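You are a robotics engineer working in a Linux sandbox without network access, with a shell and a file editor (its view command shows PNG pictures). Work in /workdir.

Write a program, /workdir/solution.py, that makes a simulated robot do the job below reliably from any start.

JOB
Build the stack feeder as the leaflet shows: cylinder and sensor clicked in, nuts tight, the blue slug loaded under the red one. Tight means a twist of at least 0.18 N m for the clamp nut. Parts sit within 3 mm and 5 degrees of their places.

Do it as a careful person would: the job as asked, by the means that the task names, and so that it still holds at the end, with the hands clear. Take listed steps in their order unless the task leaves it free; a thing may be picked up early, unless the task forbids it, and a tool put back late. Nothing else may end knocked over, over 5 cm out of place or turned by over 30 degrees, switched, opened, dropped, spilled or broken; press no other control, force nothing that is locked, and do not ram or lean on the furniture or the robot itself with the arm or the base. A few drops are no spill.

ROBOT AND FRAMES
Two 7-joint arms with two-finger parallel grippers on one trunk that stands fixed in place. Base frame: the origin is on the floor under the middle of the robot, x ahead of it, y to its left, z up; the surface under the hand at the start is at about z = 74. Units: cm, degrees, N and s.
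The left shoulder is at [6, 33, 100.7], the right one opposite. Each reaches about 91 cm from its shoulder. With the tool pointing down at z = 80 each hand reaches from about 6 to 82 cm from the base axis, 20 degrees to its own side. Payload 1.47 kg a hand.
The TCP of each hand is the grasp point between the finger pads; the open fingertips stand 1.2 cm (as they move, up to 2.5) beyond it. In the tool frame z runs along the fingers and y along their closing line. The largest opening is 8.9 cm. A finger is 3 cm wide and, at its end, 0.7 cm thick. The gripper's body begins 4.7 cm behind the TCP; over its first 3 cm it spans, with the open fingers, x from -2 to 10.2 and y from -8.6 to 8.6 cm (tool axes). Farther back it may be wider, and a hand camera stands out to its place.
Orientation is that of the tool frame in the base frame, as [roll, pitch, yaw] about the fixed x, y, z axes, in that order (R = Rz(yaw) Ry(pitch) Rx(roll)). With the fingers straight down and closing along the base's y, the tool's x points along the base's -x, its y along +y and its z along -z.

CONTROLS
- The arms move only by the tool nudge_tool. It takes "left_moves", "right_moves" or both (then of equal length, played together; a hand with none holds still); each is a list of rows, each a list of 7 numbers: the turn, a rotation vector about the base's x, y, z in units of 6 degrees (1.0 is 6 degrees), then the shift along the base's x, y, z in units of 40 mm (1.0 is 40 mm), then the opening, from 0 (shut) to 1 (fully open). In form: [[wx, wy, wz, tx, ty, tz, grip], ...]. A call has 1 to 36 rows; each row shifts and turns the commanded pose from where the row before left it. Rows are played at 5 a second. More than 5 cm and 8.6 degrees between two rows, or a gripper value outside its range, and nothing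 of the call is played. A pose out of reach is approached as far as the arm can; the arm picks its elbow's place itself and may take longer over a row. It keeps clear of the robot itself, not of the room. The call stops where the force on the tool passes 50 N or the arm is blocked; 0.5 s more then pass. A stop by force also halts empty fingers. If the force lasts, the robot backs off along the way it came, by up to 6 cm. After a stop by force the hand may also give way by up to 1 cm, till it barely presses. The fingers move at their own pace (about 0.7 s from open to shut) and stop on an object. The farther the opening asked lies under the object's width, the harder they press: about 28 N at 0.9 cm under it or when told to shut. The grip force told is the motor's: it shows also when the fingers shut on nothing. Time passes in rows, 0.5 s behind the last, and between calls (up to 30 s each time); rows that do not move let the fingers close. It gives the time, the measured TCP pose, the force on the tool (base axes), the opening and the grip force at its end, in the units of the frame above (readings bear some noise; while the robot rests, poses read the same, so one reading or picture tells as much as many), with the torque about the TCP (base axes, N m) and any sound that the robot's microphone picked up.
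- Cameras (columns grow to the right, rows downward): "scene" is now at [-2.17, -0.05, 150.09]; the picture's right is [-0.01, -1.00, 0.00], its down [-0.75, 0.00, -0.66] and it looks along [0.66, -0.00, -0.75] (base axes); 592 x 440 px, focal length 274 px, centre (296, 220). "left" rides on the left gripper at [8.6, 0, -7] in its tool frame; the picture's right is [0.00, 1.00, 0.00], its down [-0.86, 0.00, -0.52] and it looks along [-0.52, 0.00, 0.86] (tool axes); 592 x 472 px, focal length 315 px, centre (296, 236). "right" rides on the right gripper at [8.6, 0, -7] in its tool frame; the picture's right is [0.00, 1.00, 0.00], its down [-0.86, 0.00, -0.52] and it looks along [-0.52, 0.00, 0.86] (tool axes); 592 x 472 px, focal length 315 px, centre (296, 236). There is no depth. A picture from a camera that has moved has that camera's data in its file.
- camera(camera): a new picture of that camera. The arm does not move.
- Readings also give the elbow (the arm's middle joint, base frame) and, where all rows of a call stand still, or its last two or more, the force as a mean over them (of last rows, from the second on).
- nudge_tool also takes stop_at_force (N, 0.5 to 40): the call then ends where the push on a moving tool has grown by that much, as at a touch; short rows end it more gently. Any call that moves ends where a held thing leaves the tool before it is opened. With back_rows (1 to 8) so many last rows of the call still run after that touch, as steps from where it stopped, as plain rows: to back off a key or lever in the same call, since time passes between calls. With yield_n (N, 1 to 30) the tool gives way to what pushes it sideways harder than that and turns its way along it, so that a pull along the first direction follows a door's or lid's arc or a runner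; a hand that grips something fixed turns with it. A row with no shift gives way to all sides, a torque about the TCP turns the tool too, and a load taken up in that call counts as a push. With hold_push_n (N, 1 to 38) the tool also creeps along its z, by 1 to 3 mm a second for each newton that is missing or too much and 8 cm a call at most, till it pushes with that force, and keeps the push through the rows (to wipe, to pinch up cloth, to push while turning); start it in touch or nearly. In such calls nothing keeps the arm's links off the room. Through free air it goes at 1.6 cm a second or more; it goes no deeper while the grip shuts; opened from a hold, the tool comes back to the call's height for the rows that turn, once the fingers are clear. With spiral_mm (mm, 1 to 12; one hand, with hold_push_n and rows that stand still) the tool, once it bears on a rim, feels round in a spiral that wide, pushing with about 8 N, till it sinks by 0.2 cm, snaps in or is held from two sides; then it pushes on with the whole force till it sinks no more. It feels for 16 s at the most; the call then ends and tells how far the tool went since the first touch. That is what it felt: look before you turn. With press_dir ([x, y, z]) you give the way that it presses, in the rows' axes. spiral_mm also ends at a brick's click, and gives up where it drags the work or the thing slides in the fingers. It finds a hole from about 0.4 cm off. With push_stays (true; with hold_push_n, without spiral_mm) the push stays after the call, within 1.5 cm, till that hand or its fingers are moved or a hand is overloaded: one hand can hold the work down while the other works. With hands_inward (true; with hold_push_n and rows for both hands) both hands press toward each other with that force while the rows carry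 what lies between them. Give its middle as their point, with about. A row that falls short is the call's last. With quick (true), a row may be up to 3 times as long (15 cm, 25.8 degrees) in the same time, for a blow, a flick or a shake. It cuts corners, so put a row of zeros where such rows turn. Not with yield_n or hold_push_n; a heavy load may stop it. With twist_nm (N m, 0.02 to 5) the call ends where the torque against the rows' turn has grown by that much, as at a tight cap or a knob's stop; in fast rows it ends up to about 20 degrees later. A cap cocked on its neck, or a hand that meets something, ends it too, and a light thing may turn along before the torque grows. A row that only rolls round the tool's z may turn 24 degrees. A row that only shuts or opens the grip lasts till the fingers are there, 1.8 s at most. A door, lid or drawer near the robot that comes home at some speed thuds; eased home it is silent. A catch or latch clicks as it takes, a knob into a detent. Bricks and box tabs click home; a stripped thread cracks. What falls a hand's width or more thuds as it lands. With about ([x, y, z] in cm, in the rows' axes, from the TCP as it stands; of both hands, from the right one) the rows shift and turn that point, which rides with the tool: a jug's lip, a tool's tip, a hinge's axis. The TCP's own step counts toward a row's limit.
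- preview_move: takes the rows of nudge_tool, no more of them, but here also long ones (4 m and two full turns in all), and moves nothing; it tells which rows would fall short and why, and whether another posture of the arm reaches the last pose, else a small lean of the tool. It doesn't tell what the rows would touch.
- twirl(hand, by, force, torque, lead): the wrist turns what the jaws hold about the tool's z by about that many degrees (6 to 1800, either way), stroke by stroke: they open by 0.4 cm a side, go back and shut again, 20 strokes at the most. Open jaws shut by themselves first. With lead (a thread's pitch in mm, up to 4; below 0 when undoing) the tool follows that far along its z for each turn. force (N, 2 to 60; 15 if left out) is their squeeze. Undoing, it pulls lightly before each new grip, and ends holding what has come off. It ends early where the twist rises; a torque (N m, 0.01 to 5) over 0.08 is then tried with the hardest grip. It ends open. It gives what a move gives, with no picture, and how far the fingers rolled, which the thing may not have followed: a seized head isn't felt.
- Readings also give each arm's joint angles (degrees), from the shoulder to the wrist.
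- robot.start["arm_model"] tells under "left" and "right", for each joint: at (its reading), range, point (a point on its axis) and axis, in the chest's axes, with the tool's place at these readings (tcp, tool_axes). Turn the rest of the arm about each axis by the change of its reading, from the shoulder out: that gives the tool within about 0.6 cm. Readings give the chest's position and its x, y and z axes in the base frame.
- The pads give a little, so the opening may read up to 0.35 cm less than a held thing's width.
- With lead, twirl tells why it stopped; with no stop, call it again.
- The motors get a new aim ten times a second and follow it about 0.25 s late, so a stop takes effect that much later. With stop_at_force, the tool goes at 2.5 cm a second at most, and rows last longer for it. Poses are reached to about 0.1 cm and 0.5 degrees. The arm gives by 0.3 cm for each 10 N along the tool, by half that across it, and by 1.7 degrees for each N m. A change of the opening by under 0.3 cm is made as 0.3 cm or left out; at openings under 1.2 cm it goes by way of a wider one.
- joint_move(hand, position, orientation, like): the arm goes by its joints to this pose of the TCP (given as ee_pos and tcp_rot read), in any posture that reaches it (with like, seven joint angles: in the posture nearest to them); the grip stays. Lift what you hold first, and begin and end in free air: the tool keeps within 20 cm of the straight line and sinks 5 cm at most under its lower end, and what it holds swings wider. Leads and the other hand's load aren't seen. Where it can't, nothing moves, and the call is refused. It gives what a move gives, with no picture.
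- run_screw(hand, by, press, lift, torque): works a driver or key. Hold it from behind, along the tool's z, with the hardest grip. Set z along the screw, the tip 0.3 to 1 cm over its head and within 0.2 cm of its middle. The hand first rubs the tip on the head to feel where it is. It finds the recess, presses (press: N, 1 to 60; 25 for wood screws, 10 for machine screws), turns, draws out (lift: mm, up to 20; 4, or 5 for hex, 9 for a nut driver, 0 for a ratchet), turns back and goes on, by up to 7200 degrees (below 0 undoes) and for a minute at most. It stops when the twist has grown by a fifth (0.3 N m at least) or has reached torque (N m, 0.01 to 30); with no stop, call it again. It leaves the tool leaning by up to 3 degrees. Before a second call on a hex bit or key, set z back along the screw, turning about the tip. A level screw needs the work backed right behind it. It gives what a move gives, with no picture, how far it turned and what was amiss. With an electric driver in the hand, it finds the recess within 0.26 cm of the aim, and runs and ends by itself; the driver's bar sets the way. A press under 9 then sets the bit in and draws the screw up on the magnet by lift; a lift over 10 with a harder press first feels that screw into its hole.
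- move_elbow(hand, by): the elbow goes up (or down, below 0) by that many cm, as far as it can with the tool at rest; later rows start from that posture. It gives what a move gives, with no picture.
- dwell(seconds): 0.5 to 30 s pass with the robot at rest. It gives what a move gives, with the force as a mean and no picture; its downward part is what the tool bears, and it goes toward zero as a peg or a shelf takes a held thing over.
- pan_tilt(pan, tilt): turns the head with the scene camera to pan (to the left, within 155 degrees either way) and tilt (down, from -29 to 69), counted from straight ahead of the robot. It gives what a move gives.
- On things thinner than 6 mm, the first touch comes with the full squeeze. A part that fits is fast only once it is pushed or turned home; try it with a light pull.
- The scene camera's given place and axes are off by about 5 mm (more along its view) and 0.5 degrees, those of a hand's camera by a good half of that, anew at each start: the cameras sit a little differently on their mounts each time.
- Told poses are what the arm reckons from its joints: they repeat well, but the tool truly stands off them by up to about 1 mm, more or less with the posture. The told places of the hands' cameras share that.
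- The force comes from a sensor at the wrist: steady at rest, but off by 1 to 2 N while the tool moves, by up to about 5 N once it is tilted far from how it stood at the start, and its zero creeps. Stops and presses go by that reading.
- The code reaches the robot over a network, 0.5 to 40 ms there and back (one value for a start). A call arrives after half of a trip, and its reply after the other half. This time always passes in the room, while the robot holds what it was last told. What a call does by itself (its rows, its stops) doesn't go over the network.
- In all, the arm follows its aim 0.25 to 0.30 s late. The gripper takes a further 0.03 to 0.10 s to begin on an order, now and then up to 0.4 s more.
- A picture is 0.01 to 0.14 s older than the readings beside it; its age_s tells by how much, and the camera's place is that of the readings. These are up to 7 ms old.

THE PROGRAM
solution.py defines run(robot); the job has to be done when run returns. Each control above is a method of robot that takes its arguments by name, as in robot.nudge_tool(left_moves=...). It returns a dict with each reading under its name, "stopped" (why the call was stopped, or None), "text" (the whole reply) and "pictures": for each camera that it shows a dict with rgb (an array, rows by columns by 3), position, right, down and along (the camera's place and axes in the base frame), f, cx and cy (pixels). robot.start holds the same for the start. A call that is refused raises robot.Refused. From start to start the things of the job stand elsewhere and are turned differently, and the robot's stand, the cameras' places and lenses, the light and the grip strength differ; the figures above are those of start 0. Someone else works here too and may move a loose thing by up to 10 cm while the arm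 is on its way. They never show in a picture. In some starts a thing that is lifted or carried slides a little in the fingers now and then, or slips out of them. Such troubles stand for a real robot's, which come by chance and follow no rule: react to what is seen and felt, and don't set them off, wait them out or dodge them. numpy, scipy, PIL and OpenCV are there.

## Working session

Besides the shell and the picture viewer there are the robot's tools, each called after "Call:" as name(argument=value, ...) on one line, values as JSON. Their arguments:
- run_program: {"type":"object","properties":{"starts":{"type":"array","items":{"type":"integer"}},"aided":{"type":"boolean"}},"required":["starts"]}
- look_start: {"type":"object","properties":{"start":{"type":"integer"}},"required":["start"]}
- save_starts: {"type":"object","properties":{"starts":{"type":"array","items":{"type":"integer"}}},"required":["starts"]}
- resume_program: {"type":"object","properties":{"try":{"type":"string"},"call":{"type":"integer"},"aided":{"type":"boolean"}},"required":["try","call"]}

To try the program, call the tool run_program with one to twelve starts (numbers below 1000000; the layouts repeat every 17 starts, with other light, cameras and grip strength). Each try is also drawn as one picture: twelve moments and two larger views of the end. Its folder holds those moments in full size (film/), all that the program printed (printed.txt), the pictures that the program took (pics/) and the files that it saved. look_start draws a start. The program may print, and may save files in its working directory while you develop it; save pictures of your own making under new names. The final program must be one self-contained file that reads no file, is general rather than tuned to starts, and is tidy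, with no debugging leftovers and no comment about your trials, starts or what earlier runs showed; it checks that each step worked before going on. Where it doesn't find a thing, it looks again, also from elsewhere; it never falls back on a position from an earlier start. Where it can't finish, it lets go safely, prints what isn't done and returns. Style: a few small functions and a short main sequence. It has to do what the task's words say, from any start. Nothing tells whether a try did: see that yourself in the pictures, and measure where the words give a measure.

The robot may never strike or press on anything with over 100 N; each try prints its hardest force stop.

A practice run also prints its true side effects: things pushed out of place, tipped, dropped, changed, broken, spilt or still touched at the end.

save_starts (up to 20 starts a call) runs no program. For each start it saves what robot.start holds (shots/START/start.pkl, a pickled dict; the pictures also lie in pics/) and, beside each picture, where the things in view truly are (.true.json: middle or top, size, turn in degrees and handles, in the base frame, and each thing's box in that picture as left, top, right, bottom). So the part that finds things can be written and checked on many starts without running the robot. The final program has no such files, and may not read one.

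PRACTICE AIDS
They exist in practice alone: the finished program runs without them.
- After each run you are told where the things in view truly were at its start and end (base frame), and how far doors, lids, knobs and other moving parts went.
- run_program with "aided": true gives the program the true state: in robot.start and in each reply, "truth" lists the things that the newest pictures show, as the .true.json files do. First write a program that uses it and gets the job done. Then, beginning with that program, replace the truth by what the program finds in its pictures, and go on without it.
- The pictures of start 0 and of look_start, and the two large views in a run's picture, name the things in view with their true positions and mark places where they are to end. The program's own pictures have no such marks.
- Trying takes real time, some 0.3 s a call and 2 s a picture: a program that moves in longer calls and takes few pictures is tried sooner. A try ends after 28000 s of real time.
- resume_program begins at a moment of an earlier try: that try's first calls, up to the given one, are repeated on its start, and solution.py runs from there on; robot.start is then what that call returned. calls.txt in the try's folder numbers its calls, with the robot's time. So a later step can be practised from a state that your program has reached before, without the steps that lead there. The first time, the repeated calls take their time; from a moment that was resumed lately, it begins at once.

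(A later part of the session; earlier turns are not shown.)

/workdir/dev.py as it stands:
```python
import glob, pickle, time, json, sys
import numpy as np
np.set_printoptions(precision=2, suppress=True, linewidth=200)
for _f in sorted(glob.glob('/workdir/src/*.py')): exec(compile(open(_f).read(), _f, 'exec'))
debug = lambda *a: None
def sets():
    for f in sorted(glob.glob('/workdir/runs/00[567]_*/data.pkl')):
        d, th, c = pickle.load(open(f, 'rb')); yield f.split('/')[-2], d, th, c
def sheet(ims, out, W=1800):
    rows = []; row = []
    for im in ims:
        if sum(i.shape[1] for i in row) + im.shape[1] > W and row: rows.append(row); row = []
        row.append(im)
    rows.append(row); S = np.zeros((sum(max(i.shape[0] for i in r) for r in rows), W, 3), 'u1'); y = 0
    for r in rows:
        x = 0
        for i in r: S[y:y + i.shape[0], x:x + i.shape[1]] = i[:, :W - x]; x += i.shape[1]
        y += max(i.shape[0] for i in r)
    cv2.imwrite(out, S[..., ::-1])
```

```bash
cd /workdir && sed -n 520,960p solution.py
```

```text
class Arm:
    def __init__(self, robot, side, sounds):
        self.robot, self.side, self.sounds = robot, side, sounds
        self.sign = 1 if side == "left" else -1
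        self.shoulder = np.add(robot.start["arm_model"][side]["point"][0], robot.start["chest position"])
        self.home = 33, 48 * self.sign, 103
        self.camera_fix = np.eye(4)
        self.opening = OPEN
        self.parked = False
        self.read(robot.start)

    def read(self, reply):
        self.tool = pose(reply[self.side + "_ee_pos"])
        self.tool[:3, :3] = Rotation.from_euler("xyz", reply[self.side + "_tcp_rot"], degrees=True).as_matrix()
        self.width = reply[self.side + "_gripper_width"]
        self.roll = reply[self.side + "_joint angles"][6]
        self.sounds.add(str(reply.get("heard")))
        return reply

    def call(self, control, **arguments):
        try:
            return self.read(getattr(self.robot, control)(**arguments))
        except self.robot.Refused as refusal:
            raise Trouble(refusal) from None

    def stretch(self, T):
        """The distance from shoulder to wrist that tool poses need."""
        z = T[..., :3, 2]
        v = T[..., :3, 3] - WRIST[0] * z - self.shoulder
        along = (v * z).sum(-1)
        return np.hypot(along, norm(np.cross(v, z), axis=-1) - WRIST[1])

    def bearing(self, point):
        return np.degrees(np.arctan2(point[..., 1] - self.shoulder[1], point[..., 0] - self.shoulder[0]))

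    def winding(self, T):
        """How far the wrist is wound up, 0 to 360; at both ends the camera is on the shoulder's side."""
        x, z = T[..., :3, 0], T[..., :3, 2]
        level = x[..., :2] + z[..., :2] * (x[..., 2] / (1 - z[..., 2] + 1e-9))[..., None]
        yaw = np.degrees(np.arctan2(-level[..., 1], -level[..., 0]))
        return self.sign * (yaw - self.bearing(T[..., :3, 3])) % 360

    def strain(self, T, lean):
        """The cost of tool poses that lean by so much; inf where the arm cannot take them."""
        stretch, wound = self.stretch(T), np.abs(self.winding(T) - 180)
        bearing = np.radians(self.bearing(T[..., :3, 3]))
        outward = T[..., 0, 2] * np.cos(bearing) + T[..., 1, 2] * np.sin(bearing)
        able = (stretch <= REACH) & (wound < 165 - 0.7 * lean) & (outward < 0.55)
        return np.where(able, lean / 25 + (wound / 165) ** 8 + (stretch / REACH) ** 8 / 2, np.inf)

    def posed(self, point, winding, lean=(0, 0, 0)):
        point = np.array(point, float)
        return pose(point, lean) @ spin(self.bearing(point) + self.sign * winding) @ DOWN

    def within_reach(self, T, margin=0):
        """T, leaning outward about the TCP as little as the arm's length allows."""
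        bearing = np.radians(self.bearing(T[:3, 3]))
        step = pose(turn=(0.25 * np.sin(bearing), -0.25 * np.cos(bearing), 0))[:3, :3]
        T = T.copy()
        for _ in range(160):
            if self.stretch(T) <= REACH - margin:
                break
            T[:3, :3] = step @ T[:3, :3]
        return T

    def path(self, A, B, step=3.5):
        """Poses along the straight line from A to B that do not wind the wrist past its ends."""
        ends = np.array([[*T[:3, 3], self.winding(T), *lean_of(T)] for T in (A, B)])
        count = int(norm(B[:3, 3] - A[:3, 3]) / step) + 1
        while True:
            between = np.linspace(*ends, count + 1)[1:]
            poses = [self.within_reach(self.posed(v[:3], v[3], v[4:])) for v in between]
            widest = max(norm(turn_between(*pair)) for pair in zip([A] + poses, poses))
            if widest < 8 or count > 200:
                return poses
            count = int(count * widest / 7.5) + 1

    def play(self, poses, **options):
        """Takes the tool through the poses in as few calls as possible and returns the last reply."""
        self.parked = False
        grip = float(np.clip(self.opening / OPEN, 0, 1))
        rows = [[*(turn_between(A, B) / 6).tolist(), *((B[:3, 3] - A[:3, 3]) / 4).tolist(), grip]
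                for A, B in zip([self.tool] + poses, poses)]
        for first in range(0, len(rows), 36):
            reply = self.call("nudge_tool", **{self.side + "_moves": rows[first:first + 36]}, **options)
            if reply["stopped"]:
                break
        return reply

    def go(self, *targets, step=3):
        poses = [self.tool]
        for T in targets:
            poses += self.path(poses[-1], T, step)
        stopped = self.play(poses[1:])["stopped"]
        if stopped:
            raise Trouble(stopped)
        if norm(self.tool[:3, 3] - targets[-1][:3, 3]) > 0.2:
            self.ease(targets[-1])
        if norm(self.tool[:3, 3] - targets[-1][:3, 3]) > 0.6:
            raise Trouble(f"the {self.side} hand did not get to its aim")

    def touches(self, target, force=4, step=0.12):
        """Goes slowly to the target; returns what stopped it, if anything did."""
        return self.play(self.path(self.tool, target, step), stop_at_force=force)["stopped"]

    def ease(self, target):
        stopped = self.touches(target, 8, 0.5)
        if stopped:
            raise Trouble(stopped)

    def lower(self, target, force=4, step=0.12):
        """Goes down until the load bears, and returns there, as the hand gives way after a touch."""
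        if self.touches(target, force, step):
            bearing = self.tool
            self.rest()
            self.play([bearing])

    def press(self, force, poses=None, **options):
        self.play(poses or [self.tool] * 8, hold_push_n=force, press_dir=[0, 0, -1], **options)

    def rest(self):
        self.call("dwell", seconds=0.5)

    def grip(self, opening):
        self.opening = opening
        self.play([self.tool])

    def back_off(self, distance):
        self.play(self.path(self.tool, backed(self.tool, distance), 0.7))

    def unwind(self):
        """Rolls the wrist to the middle of its range."""
        angles = np.linspace(0, self.sign * self.roll, int(abs(self.roll) / 15) + 2)[1:]
        self.play([self.tool @ spin(angle) for angle in angles])

    def park(self):
        """Goes home by the joints, which sets the elbow up; where they find no way, the hand goes there first."""
        home = self.posed(self.home, 90)
        angles = Rotation.from_matrix(home[:3, :3]).as_euler("xyz", degrees=True).tolist()
        for _ in range(2):
            with suppress(Trouble):
                self.call("joint_move", hand=self.side, position=list(self.home), orientation=angles, like=ELBOW_UP)
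                break
            self.go(raised(self.tool, home[2, 3] - self.tool[2, 3]), home)
        self.parked = True

    def look(self):
        self.rest()
        picture = Picture(self.robot.camera(camera=self.side)["pictures"][self.side], self.camera_fix)
        picture.screens = [(hand_shape(round(self.width, 1)), self.tool)]
        return picture


# ---------------------------------------------------------------- the table top

CELL = 0.25
GROUND = grid((25, 110), (-65, 65), CELL, TABLE)
BODIES = {"tan": (0.3, 1.9, 2.2), "yellow": (0.3, 1.3, 1.6), "orange": (2.8, 3.4, 4.7), "green": (1.5, 9.5, 10),
          "red": (0.3, 2.2, 2.5), "blue": (0.3, 2.2, 2.5), "black": (1.9, 2.9, 3.5)}  # two heights in it, and its top
DRAB = "black", "silver"


def disc(radius):
    return cv2.getStructuringElement(cv2.MORPH_ELLIPSE, (2 * round(radius / CELL) + 1,) * 2)


def widened(heights, margin):
    return cv2.dilate(heights, disc(margin))


def cells_of(points):
    cells = np.clip((points[..., :2] - GROUND[0, 0, :2]) / CELL + 0.5, 0, np.array(GROUND.shape[:2]) - 1).astype(int)
    return cells[..., 0], cells[..., 1]


def heights_of(things):
    heights = np.zeros(GROUND.shape[:2], "f4")
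    for shape, T in things:
        area = tuple(slice(cells.min(), cells.max() + 1) for cells in cells_of(apply(T, shape.points)))
        share = shape.entry(apply(inv(T), T[:3, 3] + 1e4 * Z), apply(inv(T), GROUND[area].reshape(-1, 3)))
        heights[area] = np.maximum(heights[area], ((1 - share) * (T[2, 3] + 1e4 - TABLE)).reshape(heights[area].shape))
    return heights


def footprints(picture, colour, levels, known):
    """The cells above which the picture shows the colour at all these heights, apart from known things."""
    hit = np.all([picture.shows(colour, GROUND + level * Z) for level in levels], 0)
    screens = [thing for thing in picture.screens + known if thing[0] is not PLATE or colour in DRAB]
    hit[hit] = ~picture.hidden(GROUND[hit] + levels[0] * Z, screens, beyond=np.inf)
    return hit


def bare_table(picture, level):
    """The cells that look bright, and about as bright as anything near them."""
    here = sample(picture.image.min(2), picture.project(GROUND + level * Z))
    near = cv2.morphologyEx(cv2.GaussianBlur(here, (0, 0), 1.5), cv2.MORPH_CLOSE, np.ones((41, 41)))
    return (here > 0.85 * near) & (near > 0.65)


def sightings(part, picture, known):
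    """Places where the picture shows a patch of the part's colour; those of its size that stand alone come first."""
    level = 0.8 * part.shape.middle(part.resting(part.lies[0]))[2]
    area = 1.3 * np.prod(np.ptp(part.shape.points, axis=0)) ** (2 / 3) / CELL ** 2
    bare = bare_table(picture, level)
    patches = (footprints(picture, part.colour, [level], known) & ~bare).astype("u1")
    if part.colour in DRAB:
        patches = cv2.morphologyEx(patches, cv2.MORPH_OPEN, np.ones((4, 4)))
    count, labels = cv2.connectedComponents(cv2.morphologyEx(patches, cv2.MORPH_CLOSE, disc(0.75)))
    found = []
    for patch in ((labels == label).astype("u1") for label in range(1, count)):
        misfit = abs(np.log(patch.sum() / area))
        if misfit < 2:
            rim = widened(patch, 2.5) > widened(patch, 1.25)
            found.append((misfit - 4 * min(bare[rim].mean(), 0.75), GROUND[patch > 0].mean(0)))
    return [spot for _, spot in sorted(found, key=lambda item: item[0]) if spot[0] < 92 and abs(spot[1]) < 58]


class Surroundings:
    """How high things stand on the table: those known by shape, and those that show in the pictures."""

    def __init__(self, known, pictures, without=()):
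        seen = np.max([footprints(picture, colour, levels, [*known, *without]) * np.float32(top)
                       for picture in pictures for colour, (*levels, top) in BODIES.items()], 0)
        seen = cv2.morphologyEx(seen, cv2.MORPH_OPEN, np.ones((3, 3)))
        vacated, built = widened(heights_of(without), 1) > 0, heights_of(known)
        self.heights = np.where(built > 0, built, seen * ~vacated)
        self.free = (bare_table(pictures[0], 0.5) | vacated) & (self.heights == 0)
        self.layers = np.dstack([built] + [widened(self.heights, margin) for margin in (0.25, 0.75, 1.75)])

    def including(self, shape, T):
        more = copy(self)
        more.layers = np.maximum(self.layers, widened(heights_of([(shape, T)]), 1.75)[..., None] * (0, 0, 0, 1))
        return more

    def crowding(self, points):
        """The cost of each set of points standing where it does, by how near it comes to things."""
        inside = (self.layers[cells_of(points)] + TABLE + 0.1 > points[..., 2:]).any(-2)
        return inside @ (1e4, 20, 3, 0.7)

    def shortfall(self, points):
        """How much higher the points have to be to pass over everything."""
        return (np.maximum(self.layers[..., -1][cells_of(points)], 2) + TABLE + 1.5 - points[..., 2]).max()

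    def free_spots(self, radius):
        free = cv2.distanceTransform(self.free.astype("u1"), cv2.DIST_L2, 5) * CELL
        free[(np.abs(GROUND[..., 0] - 52) > 14) | (np.abs(GROUND[..., 1]) > 30)] = 0
        spots = []
        while free.max() > radius and len(spots) < 8:
            spots.append(GROUND.reshape(-1, 3)[free.argmax()])
            free[norm(GROUND - spots[-1], axis=2) < 7] = 0
        return spots


# ---------------------------------------------------------------- planning

Move = namedtuple("Move", "arm grasp target final")


def effort(arms, grasps, places, around, lean_limit=62, lift=2):
    """The cost of holding a part at each of the places, by each arm with each grasp."""
    tools = np.array(places)[:, None] @ np.array([grasp.tool for grasp in grasps])
    widths = np.array([grasp.width for grasp in grasps])
    lean = np.degrees(np.arccos(np.clip(-tools[..., 2, 2], -1, 1)))
    costs = np.array([arm.strain(raised(tools, lift), lean) for arm in arms]) + np.where(lean > lean_limit, np.inf, 0)
    for place, width in product(range(len(places)), set(widths)):
        usable = np.isfinite(costs[:, place]).any(0) & (widths == width)
        T, hand = tools[place, usable].astype("f4"), hand_points(width + GAP).astype("f4")
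        costs[:, place, usable] += around.crowding(hand @ T[:, :3, :3].transpose(0, 2, 1) + T[:, None, :3, 3])
    return np.hstack(costs + np.array([grasp.cost for grasp in grasps]) / 2)


def grasps_for(arms, part, start, around):
    """The part's grasps; where it lies hemmed in, also those that take it with the edge of the pads."""
    if effort(arms, part.grasps, [start], around).min() < 20:
        return part.grasps
    edgewise = [grasp._replace(tool=grasp.tool @ pose(X * shift), cost=grasp.cost + 4)
                for grasp in part.grasps for shift in (-1.1, 1.1)]
    costs = effort(arms, edgewise, [start], around).reshape(len(arms), -1).min(0)
    return part.grasps + [grasp for grasp, cost in zip(edgewise, costs) if cost < 100]


def plan(arms, part, start, goals, around, setbacks):
    """The next move on the cheapest way to one of the goals, which may lead by way of free spots on the table.

    A part that lies on others goes to the table first. After repeated setbacks the costs are blurred,
    so that other moves get their chance.
    """
    def blurred(costs):
        return costs + np.clip(setbacks - 1, 0, 5) * np.random.default_rng(setbacks).random(costs.shape)

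    targets = [goal @ spin(360 * k / part.symmetry) for goal in goals for k in range(part.symmetry)]
    finals, grasps = len(targets), grasps_for(arms, part, start, around)
    picking = blurred(effort(arms, grasps, [start], around)[0])
    placing = blurred(effort(arms, grasps, targets, around, 20, part.entry + 1))
    spots = around.free_spots(part.length / 2 + 1)
    detour = 20 * (abs(apply(start, part.shape.points)[:, 2].min() - TABLE) > 0.05)
    if spots and (picking + placing).min() + detour > 4:
        lies = [part.resting(turn) for turn in (*part.lies, *part.tips_from)]
        stops = [pose(spot) @ spin(yaw) @ lie for spot in spots for yaw in range(0, 360, 30) for lie in lies]
        holding = blurred(effort(arms, grasps, stops, around))
        onward = np.full(holding.shape, np.inf)
        for _ in range(4):
            remaining = (holding + np.minimum(placing.min(0), onward.min(0))).min(1).reshape(-1, len(lies))
            remaining[:, len(part.lies):] = remaining[:, :1]
            onward = holding + 4 + remaining.reshape(-1, 1)
        placing, targets = np.vstack([placing + detour, onward]), targets + stops
    total = picking + placing
    if total.min() > 1e3:
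        raise Trouble("no hand can get at it")
    target, choice = np.unravel_index(total.argmin(), total.shape)
    arm, grasp = divmod(choice, len(grasps))
    return Move(arms[arm], grasps[grasp], targets[target], target < finals)


# ---------------------------------------------------------------- looking

CAMERA = 8.65, 0, -7  # where a hand's camera sits


def travel(arm, target, around, load=np.empty((0, 3))):
    """Takes the hand, and the points of its load, over everything on the table to the target."""
    points = np.vstack([hand_points(round(arm.width, 1)), hand_points(round(arm.opening or arm.width, 1)), load])
    ends = arm.tool, target
    height = max(T[2, 3] + around.shortfall(apply(T, points)) for T in [arm.tool] + arm.path(*ends, 1))
    arm.go(*(raised(T, max(0, height - T[2, 3])) for T in ends))
    if height > target[2, 3] + 0.01:
        arm.ease(target)


def look_from(arm, T, around):
    T = arm.within_reach(T)
    arm.opening = OPEN
    travel(arm, raised(T, max(0, around.shortfall(apply(T, hand_points(OPEN))))), around)
    return arm.look()


def look_at(arm, point, winding, around, height=15):
    return look_from(arm, arm.posed((*point[:2], TABLE + height), winding) @ pose((3, 0, 0)), around)


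class Bench:
    """The robot, and what is known of the table: the plate, the leaflet and the parts that are built in."""

    def __init__(self, robot):
        self.robot = robot
        self.sounds = set()
        self.arms = [Arm(robot, side, self.sounds) for side in ("left", "right")]
        self.scene_fix = np.eye(4)
        self.things = {}
        self.done = set()
        self.around = None
        self.let_go_at = defaultdict(list)
        self.steps_left = 80

    @property
    def known(self):
        return list(self.things.values())

    @property
    def clicked(self):
        return any("snap" in sound for sound in self.sounds)

    def all_but(self, *names):
        return [thing for name, thing in self.things.items() if name not in names]

    def place_of(self, part):
        return self.things["plate"][1] @ pose(part.place)

    def nearest_arm(self, point):
        """The arm nearest to the point, with the other one out of its way."""
        near = min(self.arms, key=lambda arm: norm(point - arm.shoulder))
        self.clear_for(near)
        return near

    def clear_for(self, arm):
        self.withdraw(*(other for other in self.arms if other is not arm))

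    def withdraw(self, *arms):
        for arm in arms:
            if not arm.parked:
                if self.around:
                    with suppress(Trouble):
                        travel(arm, arm.posed(arm.home, np.clip(arm.winding(arm.tool), 45, 315)), self.around)
                arm.park()

    def overview(self):
        self.withdraw(*self.arms)
        return Picture(self.robot.camera(camera="scene")["pictures"]["scene"], self.scene_fix)

    def scan(self):
        scene = self.overview()
        self.around = Surroundings(self.known, [scene])
        return scene

    def look_round(self, point, screens):
        arm = self.nearest_arm(point)
        windings = sorted((45, 315), key=lambda winding: abs(winding - arm.winding(arm.tool)))
        return [look_at(arm, point, winding, self.around).behind(screens) for winding in windings]


def calibrate_hand(arm, plate):
    """Looks at the plate from all round, corrects the hand's camera by it and returns the pictures and the plate."""
    pictures = []
    for winding in (20, 120, 220, 320):
        T = arm.posed((*plate[:2, 3], TABLE + 19), winding) @ pose((3, 0, 0))
        T[0, 3] = min(T[0, 3], plate[0, 3])
        arm.go(arm.within_reach(T))
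        pictures.append(arm.look())
    arm.park()
    fix, found = calibrate(pictures, best_fit(PLATE, [plate], pictures, 3, 0.2).pose)
    if found.support < 0.6:
        raise Trouble("the base plate is not found")
    arm.camera_fix = arm.camera_fix @ fix
    for picture in pictures:
        picture.pose = picture.told @ arm.camera_fix
    return pictures, found.pose


def survey(bench, _setbacks):
    """Finds the plate and the leaflet, and corrects all cameras by the plate."""
    bench.robot.pan_tilt(pan=0, tilt=50)
    scene = bench.overview()
    facing = [spin(angle) for angle in range(-124, -55, 2)]
    plate = best_fit(PLATE, [pose((65, 0, TABLE + 1.2)) @ T for T in facing], [scene], 22, 0.6).pose
    views = []
    for arm in bench.arms:
        pictures, plate = calibrate_hand(arm, plate)
        views += pictures
    plate = fit(PLATE, plate, views).pose
    scene.pose = pose(plate[:3, 3] - best_fit(PLATE, [plate], [scene], 4, 0.3).pose[:3, 3]) @ scene.pose
    bench.scene_fix = inv(scene.told) @ scene.pose
    leaflet = best_fit(LEAFLET, [pose((80, 0, TABLE)) @ T for T in facing], [scene], 25, 0.6).pose
    leaflet = best_fit(LEAFLET, [leaflet], [scene, *views], 3, 0.2).pose
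    bench.things = {"plate": (PLATE, plate), "leaflet": (LEAFLET, leaflet)}
    return True


def coloured(part, T, picture):
    """The share of the part at T that shows its colour."""
    middle = part.shape.middle()
    points = apply(T, middle + 0.7 * (part.shape.points - middle))
```

```bash
cd /workdir && sed -n 960,1357p solution.py
```

```text
    points = apply(T, middle + 0.7 * (part.shape.points - middle))
    return picture.shows(part.colour, points[None])[0, ~picture.hidden(points)].mean()


def window_seen(part, T, picture):
    """From 1, where the part's window faces the camera and shows, to -1, where it is missing."""
    if not part.window:
        return 0
    points = apply(T, part.window)
    sight = picture.pose[:3, 3] - points[0]
    shows = np.where(picture.shows("plum", points[None])[0], 1, -1) * ~picture.hidden(points)
    return max(0, -T[:3, 1] @ sight / norm(sight)) * shows.mean()


def likely_poses(part, spot, pictures, thorough):
    """Lists of fits of the part near the spot: on the table and then, if thorough, on top of other things."""
    lies = [spin(yaw) @ part.resting(turn) for turn in part.lies for yaw in range(0, 360, 8)]
    near = max(3, 0.37 * part.length)
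    tries = [([0], near, 0.2, LEVEL), ([0], 7, 0.25, LEVEL), ([0.7, 1.3, 2.1, 3.4, 4.8], 5, 0.25, TUMBLED)]
    for heights, radius, step, spread in tries if thorough else tries[:1]:
        poses = [pose((*spot[:2], TABLE + height)) @ T for height in heights for T in lies]
        poses = search(part.shape, poses, pictures, radius, step)
        yield [fit(part.shape, T, pictures, spread) for T in distinct(poses, 16)]
    if thorough and part.colour not in DRAB:
        poses = search_by_colour(part.shape, part.colour, spot, pictures)
        yield [fit(part.shape, T, pictures, TUMBLED, (12, 9, 6, 4, 2.5, 2)) for T in distinct(poses, 24)]


def recognise(part, spot, pictures, thorough):
    """The pose of the part near the spot, or None."""
    def merit(found):
        return found.score + 60 * sum(window_seen(part, found.pose, picture) for picture in pictures)

    best = Fit(None, 0, -np.inf)
    for fits in likely_poses(part, spot, pictures, thorough):
        found = max(fits, key=merit)
        shares = [coloured(part, found.pose, picture) for picture in pictures]
        if found.support > 0.5 and max(shares) > 0.25 and found.score > best.score:
            best = found
        if best.support > 0.68:
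            break
    return best.pose


def inspect(bench, part, spot, thorough):
    """Looks for the part at the spot, and again where it is seen, so that no likeness is taken for its pose."""
    for _ in range(3):
        pictures = bench.look_round(spot, [thing for thing in bench.known if thing[0] is part.shape])
        T = recognise(part, spot, pictures, thorough)
        if T is None or norm((apply(T, part.shape.middle()) - spot)[:2]) < 1.3:
            break
        spot = apply(T, part.shape.middle())
    return T, pictures


def places_to_look(bench, part, scene, thorough):
    yield from bench.let_go_at[part.name][-1:]
    yield from sightings(part, scene, bench.known)[:2]
    if thorough:
        yield bench.place_of(part)[:3, 3]
        yield from bench.let_go_at[part.name][-3:-1]
        for point in product((48, 68), (35, 12), (TABLE,)):
            for side in (1, -1):
                view = np.multiply(point, (1, side, 1))
                picture = look_at(bench.nearest_arm(view), view, 60, bench.around, 27)
                yield from sightings(part, picture, bench.known)[:1]


def find(bench, part, thorough):
    """The pose of the loose part; also maps its surroundings."""
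    scene = bench.scan()
    for spot in places_to_look(bench, part, scene, thorough):
        T, pictures = inspect(bench, part, spot, thorough)
        if T is not None:
            bench.around = Surroundings(bench.known, [scene, *pictures], [(part.shape, T)])
            return T
    raise Trouble("it is nowhere to be seen")


def slug_offset(bench):
    """Looks in at the outlet: by how much the blue slug's foot stands out of its place; None if it is not there."""
    plate = bench.things["plate"][1]
    view = plate @ pose((16, 0, 8)) @ spin(180) @ DOWN
    picture = look_from(bench.nearest_arm(apply(plate, 45 * X)), view, bench.around).behind(bench.all_but("plate"))
    plate = fit(PLATE, plate, [picture], BUILT_IN).pose
    offsets, angles = np.arange(-0.8, 6, 0.02), np.linspace(-0.4, 0.4, 15)
    rims = np.c_[7.2 + 1.96 * np.cos(angles), 1.96 * np.sin(angles), 0.04 + 0 * angles] + offsets[:, None, None] * X
    colours = sample(picture.image, picture.project(apply(plate, rims))).mean(1)
    blueness = (colours[:, 2] - colours[:, 0]) / colours.sum(1)
    rim = offsets[(blueness[:-18] - blueness[18:]).argmax() + 9]
    return rim if blueness.max() > 0.18 else None


def red_on_top(bench, slug):
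    """Looks down the tube whether the red slug is on top in it, and no higher than on one other."""
    mouth = bench.place_of(slug)
    level = raised(mouth, 2.5 - slug.place[2])
    arm = bench.nearest_arm(mouth[:3, 3])
    over = arm.posed(mouth[:3, 3] + 15 * Z, 180) @ pose(turn=(0, 14, 0)) @ pose(-np.array(CAMERA))
    picture = look_from(arm, over, bench.around)
    found = fit(SLUG, level, [picture], (0.1, 0.1, 2, 0.01, 0.01, 0.01))
    top = sample(picture.image, picture.project(apply(level, grid((-1, 1), (-1, 1), 0.25, 2.5)))).mean((0, 1))
    return found.support > 0.5 and (found.pose - level)[2, 3] < 1.2 and top[0] > 1.2 * top[2]


def sits(bench, part, proud=0):
    """Looks whether the part is in its place, or at most so far above it."""
    if part.shape is SLUG:
        return red_on_top(bench, part) if part.colour == "red" else slug_offset(bench) is not None
    pictures = bench.look_round(bench.place_of(part)[:3, 3], bench.all_but("plate", part.name))
    place = fit(*bench.things["plate"], pictures, BUILT_IN).pose @ pose(part.place)
    found = fit_near(part.shape, raised(place, proud / 2), pictures, PUT_IN)
    off = (found.pose - place)[:3, 3]
    return (found.support > 0.45 and max(coloured(part, found.pose, picture) for picture in pictures) > 0.25
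            and norm(off[:2]) < 0.27 and off[2] < 0.25 + proud and norm(turn_between(place, found.pose)) < 4.5)


# ---------------------------------------------------------------- handling

class Hold:
    """A part in the fingers of an arm."""

    def __init__(self, arm, part, grasp):
        self.arm, self.part, self.grasp = arm, part, grasp
        self.offset = inv(grasp.tool)

    @property
    def pose(self):
        return self.arm.tool @ self.offset

    @property
    def firm(self):
        return self.arm.opening == 0 and -0.5 < self.arm.width - self.grasp.width < 0.3

    def tool_for(self, T):
        return T @ inv(self.offset)

    def height_over(self, T):
        return self.pose[2, 3] - T[2, 3]

    def measure(self):
        """Looks whether the part has slid in the fingers, and returns the picture."""
        picture = self.arm.look()
        if not self.firm:
            raise Trouble("it has slipped out of the fingers")
        pivot = self.arm.tool @ pose(apply(self.offset, self.grasp.middle))
        rolling = np.array((0, 0, 0, self.part.rolls, 0, 0))
        found = fit(self.part.shape, self.pose, [picture], STEADY + rolling, (10, 6, 4, 2.5, 2), pivot)
        best = found.support + 0.08
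        for x, z, pitch in product((-0.5, 0, 0.5), (-0.5, 0, 0.5, 1, 1.5), (-24, -12, 0, 12, 24)):
            T = pivot @ pose((x, 0, z), (0, pitch, 0)) @ inv(pivot) @ self.pose
            slid = fit(self.part.shape, T, [picture], (SWUNG if pitch else SLID) + rolling, (10, 6, 4, 2.5, 2), pivot)
            sideways = norm((slid.pose @ inv(self.pose) @ pivot - pivot)[:2, 3])
            likely = slid.support - 0.15 * sideways - 0.12 * bool(pitch)
            if likely > best:
                found, best = slid, likely
        self.offset = inv(self.arm.tool) @ found.pose
        return picture.behind([(self.part.shape, self.pose)])

    def release(self):
        self.arm.grip(self.grasp.width + GAP)
        self.arm.back_off(3.5)


def pick(bench, hold, start):
    arm, part = hold.arm, hold.part
    bench.clear_for(arm)
    arm.opening = hold.grasp.width + GAP
    travel(arm, backed(hold.tool_for(start), 4), bench.around.including(part.shape, start))
    picture = arm.look()
    found = fit(part.shape, start, [picture], (0.2, 0.2, 0.001, 0.01, 0.01, 2))
    if found.support < 0.42:
        raise Trouble("it has been moved")
    target = hold.tool_for(found.pose)
    arm.ease(backed(target, 3))
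    if arm.touches(target, 5, 0.3):
        raise Trouble("the fingers met something")
    arm.grip(0)
    hold.offset = pose((inv(arm.tool) @ target)[:3, 3] * (1, 0, 1)) @ hold.offset
    if not hold.firm:
        raise Trouble("the fingers missed it")


def carry(bench, hold, target):
    """Takes the part to the target, with room below in case it slides down in the fingers."""
    hold.arm.go(raised(hold.arm.tool, 2), step=0.7)
    travel(hold.arm, hold.tool_for(target), bench.around, apply(raised(hold.offset, 1), hold.part.shape.points[::5]))


def set_down(bench, hold, target):
    carry(bench, hold, raised(target, 1.8))
    hold.measure()
    hold.arm.ease(hold.tool_for(raised(target, 0.8)))
    hold.arm.lower(hold.tool_for(raised(target, -1)), 2.5, 0.08)


def confirm(bench, name, shift, picture):
    """Marks a loose part as not built in if the picture shows that it has been knocked out of its place."""
    shape, T = bench.things[name]
    found = fit_near(shape, shift @ T, [picture], BUILT_IN)
    if found.support < 0.52 or norm((found.pose - shift @ T)[:2, 3]) > 0.35:
        del bench.things[name]
        bench.done.remove(name)
        raise Trouble(f"the {name} is no longer in its place")


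def line_up(bench, hold, target):
    """Brings the part over its place, as the hand's camera sees both, and returns that place."""
    part = hold.part
    shape, base = bench.things[part.base]
    seat = inv(base) @ target
    carry(bench, hold, raised(target, part.entry + 1.2))
    for _ in range(4):
        picture = hold.measure()
        found = fit(shape, base, [picture.behind(bench.all_but(part.base))], BUILT_IN, pivot=pose(target[:3, 3]))
        if part.needs:
            confirm(bench, part.needs, found.pose @ inv(base), picture)
        if found.support < 0.45:
            raise Trouble(f"the {part.base} is not where it was")
        target = found.pose @ seat
        miss = (target - hold.pose)[:3, 3]
        if norm(miss[:2]) < 0.12 and norm(turn_between(hold.pose, target)) < 1 and -miss[2] < part.entry + 0.8:
            break
        hold.arm.ease(hold.tool_for(raised(target, part.entry + 0.5)))
    return target


def insert(bench, hold, target):
    """Lowers the part into its place, feeling for the way in where it bears on a rim."""
    part, arm = hold.part, hold.arm
    bench.sounds.clear()
    for reach in (2, 3, 4):
        target = line_up(bench, hold, target)
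        arm.lower(hold.tool_for(raised(target, -part.overtravel)))
        if hold.firm and (part.push or hold.height_over(target) > part.thread + 0.22):
            arm.press(part.push or 8, spiral_mm=reach)
        if not hold.firm:
            raise Trouble("it has slipped out of the fingers")
        if bench.clicked or hold.height_over(target) < part.allowance:
            return
    raise Trouble("it does not go in")


def click_in(bench, part):
    """Presses on the part with shut fingers, which bear more force than a grip does."""
    place = bench.place_of(part)
    above = place[:3, 3] + (part.shape.points[:, 2].max() + finger_length(0) + 0.5) * Z
    arm = bench.nearest_arm(above)
    target = arm.within_reach(arm.posed(above, 180), margin=0.6)
    arm.grip(0)
    travel(arm, target, bench.around.including(part.shape, place))
    if arm.touches(raised(target, -2)):
        arm.press(34)
    arm.back_off(5)
    if not bench.clicked:
        raise Trouble("it does not click in")


def start_thread(hold):
    """Turns the nut so far that it cannot fall off its stud."""
    arm, axis = hold.arm, pose(hold.pose[:3, 3])
    arm.press(4, [arm.within_reach(axis @ spin(-angle) @ inv(axis) @ arm.tool) for angle in range(0, 40, 5)])


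def tighten(bench, nut):
    grip = bench.place_of(nut)[:3, 3] + (2.2 + finger_length(2.6)) * Z
    arm = bench.nearest_arm(grip)
    arm.opening = 2.6 + GAP
    target = arm.within_reach(arm.posed(grip, 180), margin=0.4)
    travel(arm, target, bench.around.including(NUT, raised(bench.place_of(nut), 1)))
    try:
        for _ in range(8):
            reply = arm.call("twirl", hand=arm.side, by=1800, lead=1, torque=0.28)
            arm.unwind()
            if "torque asked for" in (reply["stopped"] or ""):
                return
            if "hold nothing" in (reply["stopped"] or ""):
                break
            arm.go(target)
        raise Trouble("it does not get tight")
    finally:
        arm.go(backed(arm.tool, 3.5), step=0.7)


def push_slug(bench, offset):
    """Reaches in at the outlet with shut fingers and pushes the lower slug back by the offset."""
    plate = bench.things["plate"][1]
    arm = bench.nearest_arm(apply(plate, 45 * X))
    tips = [plate @ pose((9.43, 0, 0.8), (0, 235, 0)) @ spin(side) for side in (90, -90)]
    pushed = backed(min(tips, key=lambda T: abs(arm.winding(T) - 180)), finger_length(0))
    clear = pose(plate[:3, 0] * (offset + 1.5)) @ pushed
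    arm.grip(0)
    travel(arm, clear, bench.around)
    for _ in range(3):
        if arm.touches(pushed) or norm((pushed - arm.tool)[:3, 3]) < 0.08:
            break
    arm.go(raised(clear, 0.5), step=0.7)


def centre_slug(bench, allowed):
    """The lower slug may bounce toward the outlet when a slug lands; puts it back under the tube."""
    for pushes in range(4):
        offset = slug_offset(bench)
        if offset is None:
            break
        if offset < allowed + 0.03 * pushes:
            return
        push_slug(bench, offset)
    raise Trouble("the lower slug does not stay under the tube")


# ---------------------------------------------------------------- the job

def move_on(bench, part, setbacks, aside=False):
    """Takes the part one move nearer to its place, or to a free spot; tells whether it is there."""
    start = find(bench, part, thorough=setbacks > 0)
    goals = [pose(spot) for spot in bench.around.free_spots(4)] if aside else [bench.place_of(part)]
    arm, grasp, target, final = plan(bench.arms, part, start, goals, bench.around, setbacks)
    hold = Hold(arm, part, grasp)
    try:
        pick(bench, hold, start)
        (insert if final and not aside else set_down)(bench, hold, target)
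        if final and part.thread:
            start_thread(hold)
    except Trouble:
        if hold.firm:
            set_down(bench, hold, start)
        raise
    finally:
        if arm.opening == 0:
            bench.let_go_at[part.name].append(apply(hold.pose, part.shape.middle()))
            bench.around = bench.around.including(part.shape, hold.pose)
        hold.release()
    return final


def build_in(bench, part, setbacks):
    """Takes the part one move on, unless it is at its place already; there, fastens and checks it."""
    if part.needs and part.needs not in bench.done:
        persist(part.needs, build_in, bench, PARTS[part.needs])
    near = any(norm((spot - bench.place_of(part)[:3, 3])[:2]) < 8 for spot in bench.let_go_at[part.name])
    take_out = part.push and not bench.clicked and setbacks % 2 == 0
    there = setbacks and near and not take_out and sits(bench, part, part.thread)
    if not there and not move_on(bench, part, setbacks):
        return False
    if part.push and not bench.clicked:
        click_in(bench, part)
    if part.thread:
        tighten(bench, part)
    if not sits(bench, part):
        raise Trouble("it does not sit in its place")
    if part.shape is SLUG:
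        centre_slug(bench, 0.2 if part.colour == "red" else 0.8)
    else:
        bench.things[part.name] = part.shape, bench.place_of(part)
    bench.done.add(part.name)
    return True


def make_room(bench, setbacks):
    """Sets the tall tube aside if it stands where the fingers have to turn the nuts."""
    studs = [bench.place_of(part)[:3, 3] for part in PARTS.values() if part.thread]
    spots = sightings(PARTS["tube"], bench.scan(), bench.known)[:1]
    if any(norm((spot - stud)[:2]) < 10 for spot in spots for stud in studs):
        return move_on(bench, PARTS["tube"], setbacks, aside=True)
    return True


def persist(subject, step, bench, *args):
    """Repeats the step, telling it of the setbacks in a row, until it reports that it is done."""
    setbacks = 0
    while bench.steps_left:
        bench.steps_left -= 1
        try:
            if step(bench, *args, setbacks):
                return
            setbacks = 0
        except Trouble as trouble:
            print(f"Setback with the {subject}: {trouble}.")
            setbacks += 1
            if setbacks > 14:
                raise
    raise Trouble("it takes too many moves")


def run(robot):
    bench = Bench(robot)
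    try:
        persist("base plate", survey, bench)
        with suppress(Trouble):
            persist("tube", make_room, bench)
        for name, part in PARTS.items():
            persist(name, build_in, bench, part)
        print("The stack feeder is built.")
    except Trouble as trouble:
        print(f"Giving up: {trouble}. Not done: {', '.join(name for name in PARTS if name not in bench.done)}.")
    with suppress(Trouble):
        bench.withdraw(*bench.arms)
```

```bash
cd /workdir && ls; ls tries 2>/dev/null | tail -20; cat x_r.py; cat t_any.py | head -60
```

```text
build
cal.pkl
cam0.json
crop.py
dev.py
ds.py
e1.py
e2.py
e3.py
ed.py
flip.pkl
geo.py
lib0.py
lint.py
m_fing.py
m_parts.py
m_plate.py
measure.py
old_f_steps.txt
pics
pics.py
plan.txt
plan2.txt
plate.json
rect.py
runs
shots
show.sh
solution.py
src
start0
sum.py
t_119.py
t_any.py
t_any2.py
t_base.py
t_bev.py
t_c.py
t_cal.py
t_col.py
t_cost.py
t_flip.py
t_hold.py
t_hv.py
t_hv2.py
t_leaf.py
t_lean.py
t_m.py
t_need.py
t_need2.py
t_need3.py
t_need4.py
t_out.py
t_plan.py
t_press.py
t_rec.py
t_roll.py
t_s2.py
t_scene.py
t_slide.py
t_win.py
t_x.py
t_z.py
up.py
v
x_c.py
x_collect.py
x_dev.py
x_r.py
x_t.py
x_u.py
x_v.py
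x_w.py
x_y.py

def resumed(robot):
    robot = Spy(robot)
    robot.start = dict(robot.start, arm_model={s: {'point': [[6, 33 * k, 0]]} for s, k in (('left', 1), ('right', -1))})
    return robot
def shot(arm, name):
    r = arm.robot.camera(camera=arm.side)
    cv2.imwrite(name + '.png', r['pictures'][arm.side]['rgb'][..., ::-1])
    t = r.get('truth') or []
    if isinstance(t, dict): t = t.get('things', [])
    print(name, arm.tool[:3, 3], lean_of(arm.tool), arm.width, [(x['name'], x['centre'], x['tilt']) for x in t if x['name'] in WATCH])
WATCH = ['clamp nut']
def state(arm, name, r):
    print(name, arm.tool[:3, 3], lean_of(arm.tool), arm.width, r[arm.side + '_wrist_force'], r[arm.side + '_moment'])
def bench_from(robot, left, right, plate, built):
    bench = Bench(robot)
    for arm, (s, t) in zip(bench.arms, (left, right)):
        arm.camera_fix = pose(s, t); arm.parked = norm(arm.tool[:3, 3] - arm.home) < 1
    bench.things = {'plate': (PLATE, plate)}
    for part in list(PARTS.values())[:built]: bench.things[part.name] = part.shape, bench.place_of(part)
    scene = Picture(robot.camera(camera='scene')['pictures']['scene'])
    bench.around = Surroundings(bench.known, [scene])
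    return bench
def run(robot):
    robot = resumed(robot)
    bench = bench_from(robot, FIXL, FIXR, PLATE_AT, 7)
    WATCH[:] = ['test slug']
    centre_slug(bench, 0.8)
    shot(bench.arms[1], 's0')
    print(red_on_top(bench, PARTS[-1]))
    persist(build_in, bench, PARTS[-1])
    shot(bench.arms[1], 's1')
from ds import *
def inside_patch(shape, colours, spot, pictures, count=800, rounds=150):
    rng = np.random.default_rng(0)
    points = shape.points[rng.choice(len(shape.points), 60)] - shape.middle()
    gaps = [np.minimum(cv2.distanceTransform((sum(picture.masks[c] for c in colours) == 0).astype("u1"), cv2.DIST_L2, 3), 80) ** 0.5 for picture in pictures]
    turns = Rotation.random(count, random_state=0)
    places = (*spot[:2], TABLE + 4) + rng.uniform(-1, 1, (count, 3)) * (4, 4, 2)
    costs = np.full(count, np.inf)
    for scale in np.geomspace(1.2, 0.1, rounds):
        new_turns = Rotation.from_rotvec(rng.normal(0, scale / 4, (count, 3))) * turns
        new_places = places + rng.normal(0, scale, (count, 3))
        cloud = points @ new_turns.as_matrix().transpose(0, 2, 1) + new_places[:, None]
        new = sum(sample(gap, picture.project(cloud)).mean(1) for gap, picture in zip(gaps, pictures)) + np.maximum(TABLE - cloud[..., 2].min(1), 0)
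        better = new < costs
        turns = Rotation.from_quat(np.where(better[:, None], new_turns.as_quat(), turns.as_quat()))
        places[better], costs[better] = new_places[better], new[better]
    return [(-costs[k], pose(places[k], turns[k].as_rotvec(degrees=True)) @ pose(-shape.middle())) for k in costs.argsort()]
if __name__ == '__main__':
  ims = []
  for run, i, part, spot, T, sup, get in recognitions('038_start61', '038_start72'):
    if not (run[-2:] == '61' and i in (391, 398, 405, 412, 419) or run[-2:] == '72' and part.name == 'sensor' and spot[0] > 58): continue
    ps = get(); t0 = time.time(); starts = []
    for sc, P in inside_patch(part.shape, [part.colour], spot, ps):
        if len(starts) < 24 and all(norm(turn_between(P, o)) > 25 for o, _ in starts): starts.append((P, sc))
    t1 = time.time()
    fits = sorted([(fit(part.shape, P, ps, TUMBLED, (12, 9, 6, 4, 2.5, 2)), k, sc) for k, (P, sc) in enumerate(starts)], key=lambda f: -f[0].score)
    print(run, i, part.name, spot, f'{t1 - t0:.1f} {time.time() - t1:.1f}', [(k, round(-sc, 2), round(f.score), round(f.support, 2)) for f, k, sc in fits[:4]], apply(fits[0][0].pose, part.shape.middle()), fits[0][0].pose[2, :3])
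    ims += [draw(p, part.shape, fits[0][0].pose, 200, 1) for p in ps]
  sheet(ims, 'v/a.png', 1600)
```

```bash
cd /workdir && ls runs | tail -14; ls runs/053_start152 | head; cat runs/053_start152/printed.txt; cat ds.py; cat pics.py; cat t_plan.py | head -50; cat x_dev.py
```

```text
051_start146
052_start137
053_start147
053_start148
053_start149
053_start150
053_start151
053_start152
053_start153
053_start154
053_start155
053_start156
053_start157
053_start158
calls.txt
film
film.png
pics
printed.txt
solution.py
Setback with the pusher: stopped in row 7 (left hand): the held thing left the tool; the commanded pose is now the measured one.
Setback with the pusher: stopped in row 1 (left hand): the held thing left the tool; the commanded pose is now the measured one.
Setback with the sensor: stopped in row 13 (right hand): the held thing left the tool; the commanded pose is now the measured one.
Setback with the sensor: no hand can get at it.
Setback with the sensor: no hand can get at it.
Setback with the sensor: no hand can get at it.
Setback with the sensor: no hand can get at it.
Setback with the sensor: no hand can get at it.
Setback with the sensor: no hand can get at it.
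Setback with the sensor: no hand can get at it.
Setback with the sensor: no hand can get at it.
Setback with the sensor: no hand can get at it.
Setback with the sensor: no hand can get at it.
Setback with the sensor: no hand can get at it.
Setback with the sensor: no hand can get at it.
Setback with the sensor: no hand can get at it.
Setback with the sensor: no hand can get at it.
Giving up: no hand can get at it. Not done: sensor, bridge, near nut, far nut, tube, blue slug, red slug.
from dev import *
import re, os
num = lambda s: np.array(s.split(), float)
MOUNT = pose((8.6, 0, -7)); MOUNT[:3, :3] = Rotation.from_matrix(np.c_[(0, 1, 0), (-0.857, 0, -0.515), (-0.515, 0, 0.857)]).as_matrix()
BY = PARTS
def run_info(d):
    L = open(d + '/printed.txt').read().split('\n')
    fix = {}
    for l in L:
        if m := re.match(r'calibrated (\w+) \[(.*?)\] \[(.*?)\] \[(.*?)\]', l): fix[m[1]] = pose(num(m[2]), num(m[3])); plate = pose(num(m[4])) @ spin(-90)
    calls = [int(l.split()[0]) for l in open(d + '/calls.txt') if 'camera' in l]
    pics = [f for f in sorted(glob.glob(d + '/pics/*.png')) if '/000_' not in f]
    return L, fix, calls, pics, plate
def load(f, fix, width=8.9):
    side = f.split('_')[-1][:-4]
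    p = Picture(dict(json.load(open(f[:-3] + 'json')), rgb=cv2.imread(f)[..., ::-1]), fix.get(side, np.eye(4)))
    if side != 'scene': p.screens = [(hand_shape(width), p.told @ inv(MOUNT))]
    return p
def recognitions(*patterns):
    for d in sorted(sum((glob.glob(f'runs/{a}*') for a in patterns), [])):
        L, fix, calls, pics, plate = run_info(d)
        ids = sorted(int(re.search(r'dbg_(\d+)r', f)[1]) for f in glob.glob(d + '/dbg_*r.jpg'))
        recs, last = [], None
        for l in L:
            if m := re.match(r'recognised ([a-z ]+) \[(.*?)\] \[(.*?)\] \[(.*?)\] ([\d.]+)', l):
                if last == (m[1], m[2]) and prev.startswith('recognised'): recs.pop()
                recs.append((m[1], num(m[2]), pose(num(m[3]), num(m[4])), float(m[5]))); last = (m[1], m[2])
            if not l.startswith('    '): prev = l
        if len(recs) != len(ids): print('mismatch', d, len(recs), len(ids)); continue
        for i, (name, spot, T, sup) in zip(ids, recs):
            k = int(np.abs(np.array(calls) - i).argmin())
            yield d[5:], i, BY[name], spot, T, sup, (lambda k=k, pics=pics, fix=fix: [load(f, fix) for f in pics[k - 1:k + 1]])
def draw(p, shape, T, size=110, z=3):
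    im = np.clip(p.image * 200, 0, 255).astype('u1')
    c = np.clip(p.project(apply(T, shape.middle())), 0, 600).astype(int)
    im = np.pad(im, ((size, 2 * size + 200), (size, 2 * size), (0, 0)))[c[1] + size // 2:c[1] + size // 2 + size, c[0] + size // 2:c[0] + size // 2 + size]
    im = cv2.resize(im, None, fx=z, fy=z, interpolation=cv2.INTER_CUBIC)
    for u in p.outline(shape, T)[1] - c + size // 2: cv2.circle(im, tuple(((u * z + (z - 1) / 2) * 16).astype(int)), 12, (255, 0, 255), -1, cv2.LINE_AA, 4)
    return im
from dev import *
d, a, b = 'runs/' + sys.argv[1], int(sys.argv[2]), int(sys.argv[3])
calls = [l.split() for l in open(d + '/calls.txt') if 'camera' in l]
pics = [f for f in sorted(glob.glob(d + '/pics/*.png')) if '/000_' not in f]
ims = []
for c, f in zip(calls, pics):
    if a <= float(c[1]) <= b:
        im = cv2.resize(cv2.imread(f)[..., ::-1], (296, 236), interpolation=cv2.INTER_AREA).copy()
        cv2.putText(im, f'{c[0]} {c[1]}', (2, 14), 0, 0.5, (255, 255, 0), 1); ims.append(im)
sheet(ims, 'v/a.png', 296 * 6)
from dev import *
cal = pickle.load(open('cal.pkl', 'rb'))
class R: start = pickle.load(open('shots/0/start.pkl', 'rb'))
arms = [Arm(R, 'left'), Arm(R, 'right')]
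TN = {'pusher': 'feed pusher', 'cylinder': 'feed cylinder', 'sensor': 'light sensor', 'bridge': 'tube bridge', 'near nut': 'clamp nut', 'far nut': 'clamp nut', 'tube': 'stack tube', 'blue slug': 'test slug', 'red slug': 'test slug'}
print([(p.name, len(p.grasps)) for p in PARTS])
for name, d, th, c in list(sets())[:int(sys.argv[1])]:
    t = [t for t in th if t['name'] == 'leaflet'][0]
    leaflet = pose((*t['centre'][:2], TABLE)) @ spin(t['yaw']) @ pose((0, -9.65, 0))
    plate = cal[name, 'left'][1]; sc = Picture(d['scene'])
    sc.pose = pose(plate[:3, 3] - best_fit(PLATE, [plate], [sc], 4, .3, 1).pose[:3, 3]) @ sc.pose
    known = [(PLATE, plate), (LEAFLET, leaflet)]
    print(name, plate[:2, 3])
    for part in PARTS:
        t = [t for t in th if t['name'] == TN[part.name]][-1 if part.name in ('far nut', 'red slug') else 0]
        T = pose((*t['centre'][:2], TABLE)) @ spin(t['yaw']) @ part.resting((90, 0, 0) if t['tilt'] > 45 else (0, 0, 0))
        for k in range(4):
            t0 = time.time()
            around = Surroundings(known, [sc], [(part.shape, T)])
            try: m = plan(arms, part, T, [plate @ pose(part.place)], around, 0)
            except Trouble as e: print('  ', part.name, 'TROUBLE', e); break
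            a, b = T @ m.grasp.tool, m.target @ m.grasp.tool
            print('  %-9s %-5s w%.1f from %s lean %2.0f wind %3.0f to %s tilt %2.0f lean %2.0f wind %3.0f %s %.1fs' % (part.name, m.arm.side, m.grasp.width, T[:2, 3].round(), norm(lean_of(a)), m.arm.winding(a), m.target[:2, 3].round(), np.degrees(np.arccos(min(1, m.target[2, 2]))), norm(lean_of(b)), m.arm.winding(b), 'final' if m.final else '', time.time() - t0))
            if m.final: break
            T = m.target
            if 10 < np.degrees(np.arccos(min(1, T[2, 2]))) < 45: T = pose((*part.shape.middle(T)[:2], TABLE)) @ spin(np.degrees(np.arctan2(T[1, 0], T[0, 0]))) @ part.resting((0, 0, 0))
        if 'slug' not in part.name: known.append((part.shape, plate @ pose(part.place)))

import pickle, time, traceback
np.set_printoptions(precision=2, suppress=True, linewidth=200)
COUNT, KEPT, LAST = [0], [], {}
def debug(picture, things, tag=''):
    im = np.clip(picture.image * 200, 0, 255).astype('u1')
    im = cv2.resize(im, None, fx=2, fy=2, interpolation=cv2.INTER_CUBIC)
    for shape, T in things:
        for p in picture.outline(shape, T)[1]: cv2.circle(im, tuple(np.round((p * 2 + .5) * 8).astype(int)), 8, (255, 0, 255), -1, cv2.LINE_AA, 3)
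    cv2.imwrite('dbg_%03d%s.jpg' % (COUNT[0], tag), im[..., ::-1])
def keep(hold, picture):
    pickle.dump(dict(shot=LAST['shot'], fix=hold.arm.camera_fix, tool=hold.arm.tool, width=hold.arm.width, part=hold.part.name, offset=hold.offset, grasp=tuple(hold.grasp), truth=LAST.get('truth')), open('hold_%03d.pkl' % COUNT[0], 'wb'))
TN = {'pusher': 'feed pusher', 'cylinder': 'feed cylinder', 'sensor': 'light sensor', 'bridge': 'tube bridge', 'near nut': 'clamp nut', 'far nut': 'clamp nut', 'tube': 'stack tube', 'blue slug': 'test slug', 'red slug': 'test slug'}
def truth_of(part, T):
    t = LAST.get('truth')
    if not t: return ''
    if isinstance(t, dict): t = t.get('things', [])
    mid = apply(T, part.shape.middle())
    c = [x for x in t if x['name'] == TN[part.name]]
    if not c: return 'truth -'
    c = min(c, key=lambda x: norm(mid - x['centre']))
    return 'truth %s tilt %s/%.0f' % (np.array(c['centre']) - mid, c['tilt'], np.degrees(np.arccos(np.clip(T[2, 2], -1, 1))))
class Spy:
    def __init__(self, robot): self.robot = robot; self.start = robot.start; self.Refused = robot.Refused
    def __getattr__(self, name):
        def call(**kw):
            COUNT[0] += 1
            try: r = getattr(self.robot, name)(**kw)
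            except self.Refused as e: print('    REFUSED', COUNT, name, e); raise
            if name == 'camera': LAST['shot'] = {k: v for k, v in r['pictures'][kw['camera']].items()}; LAST['truth'] = r.get('truth')
            lines = [l[:230] for l in r['text'].split('\n') if not l.startswith(('left_', 'right_', 't:', 'chest', 'head')) and l.strip()]
            if lines and name != 'camera' and lines not in (['done'], ['ok']):
                print('    [%d t=%s %s %s] %s' % (COUNT[0], r.get('t'), name, {k: v for k, v in kw.items() if k in ('stop_at_force', 'hold_push_n', 'spiral_mm')} or '', ' | '.join(lines)))
            return r
        return call
main = run
def run(robot):
    try: main(Spy(robot))
    except Exception: print(traceback.format_exc())
    print(' ' * 2400 + '.')
```

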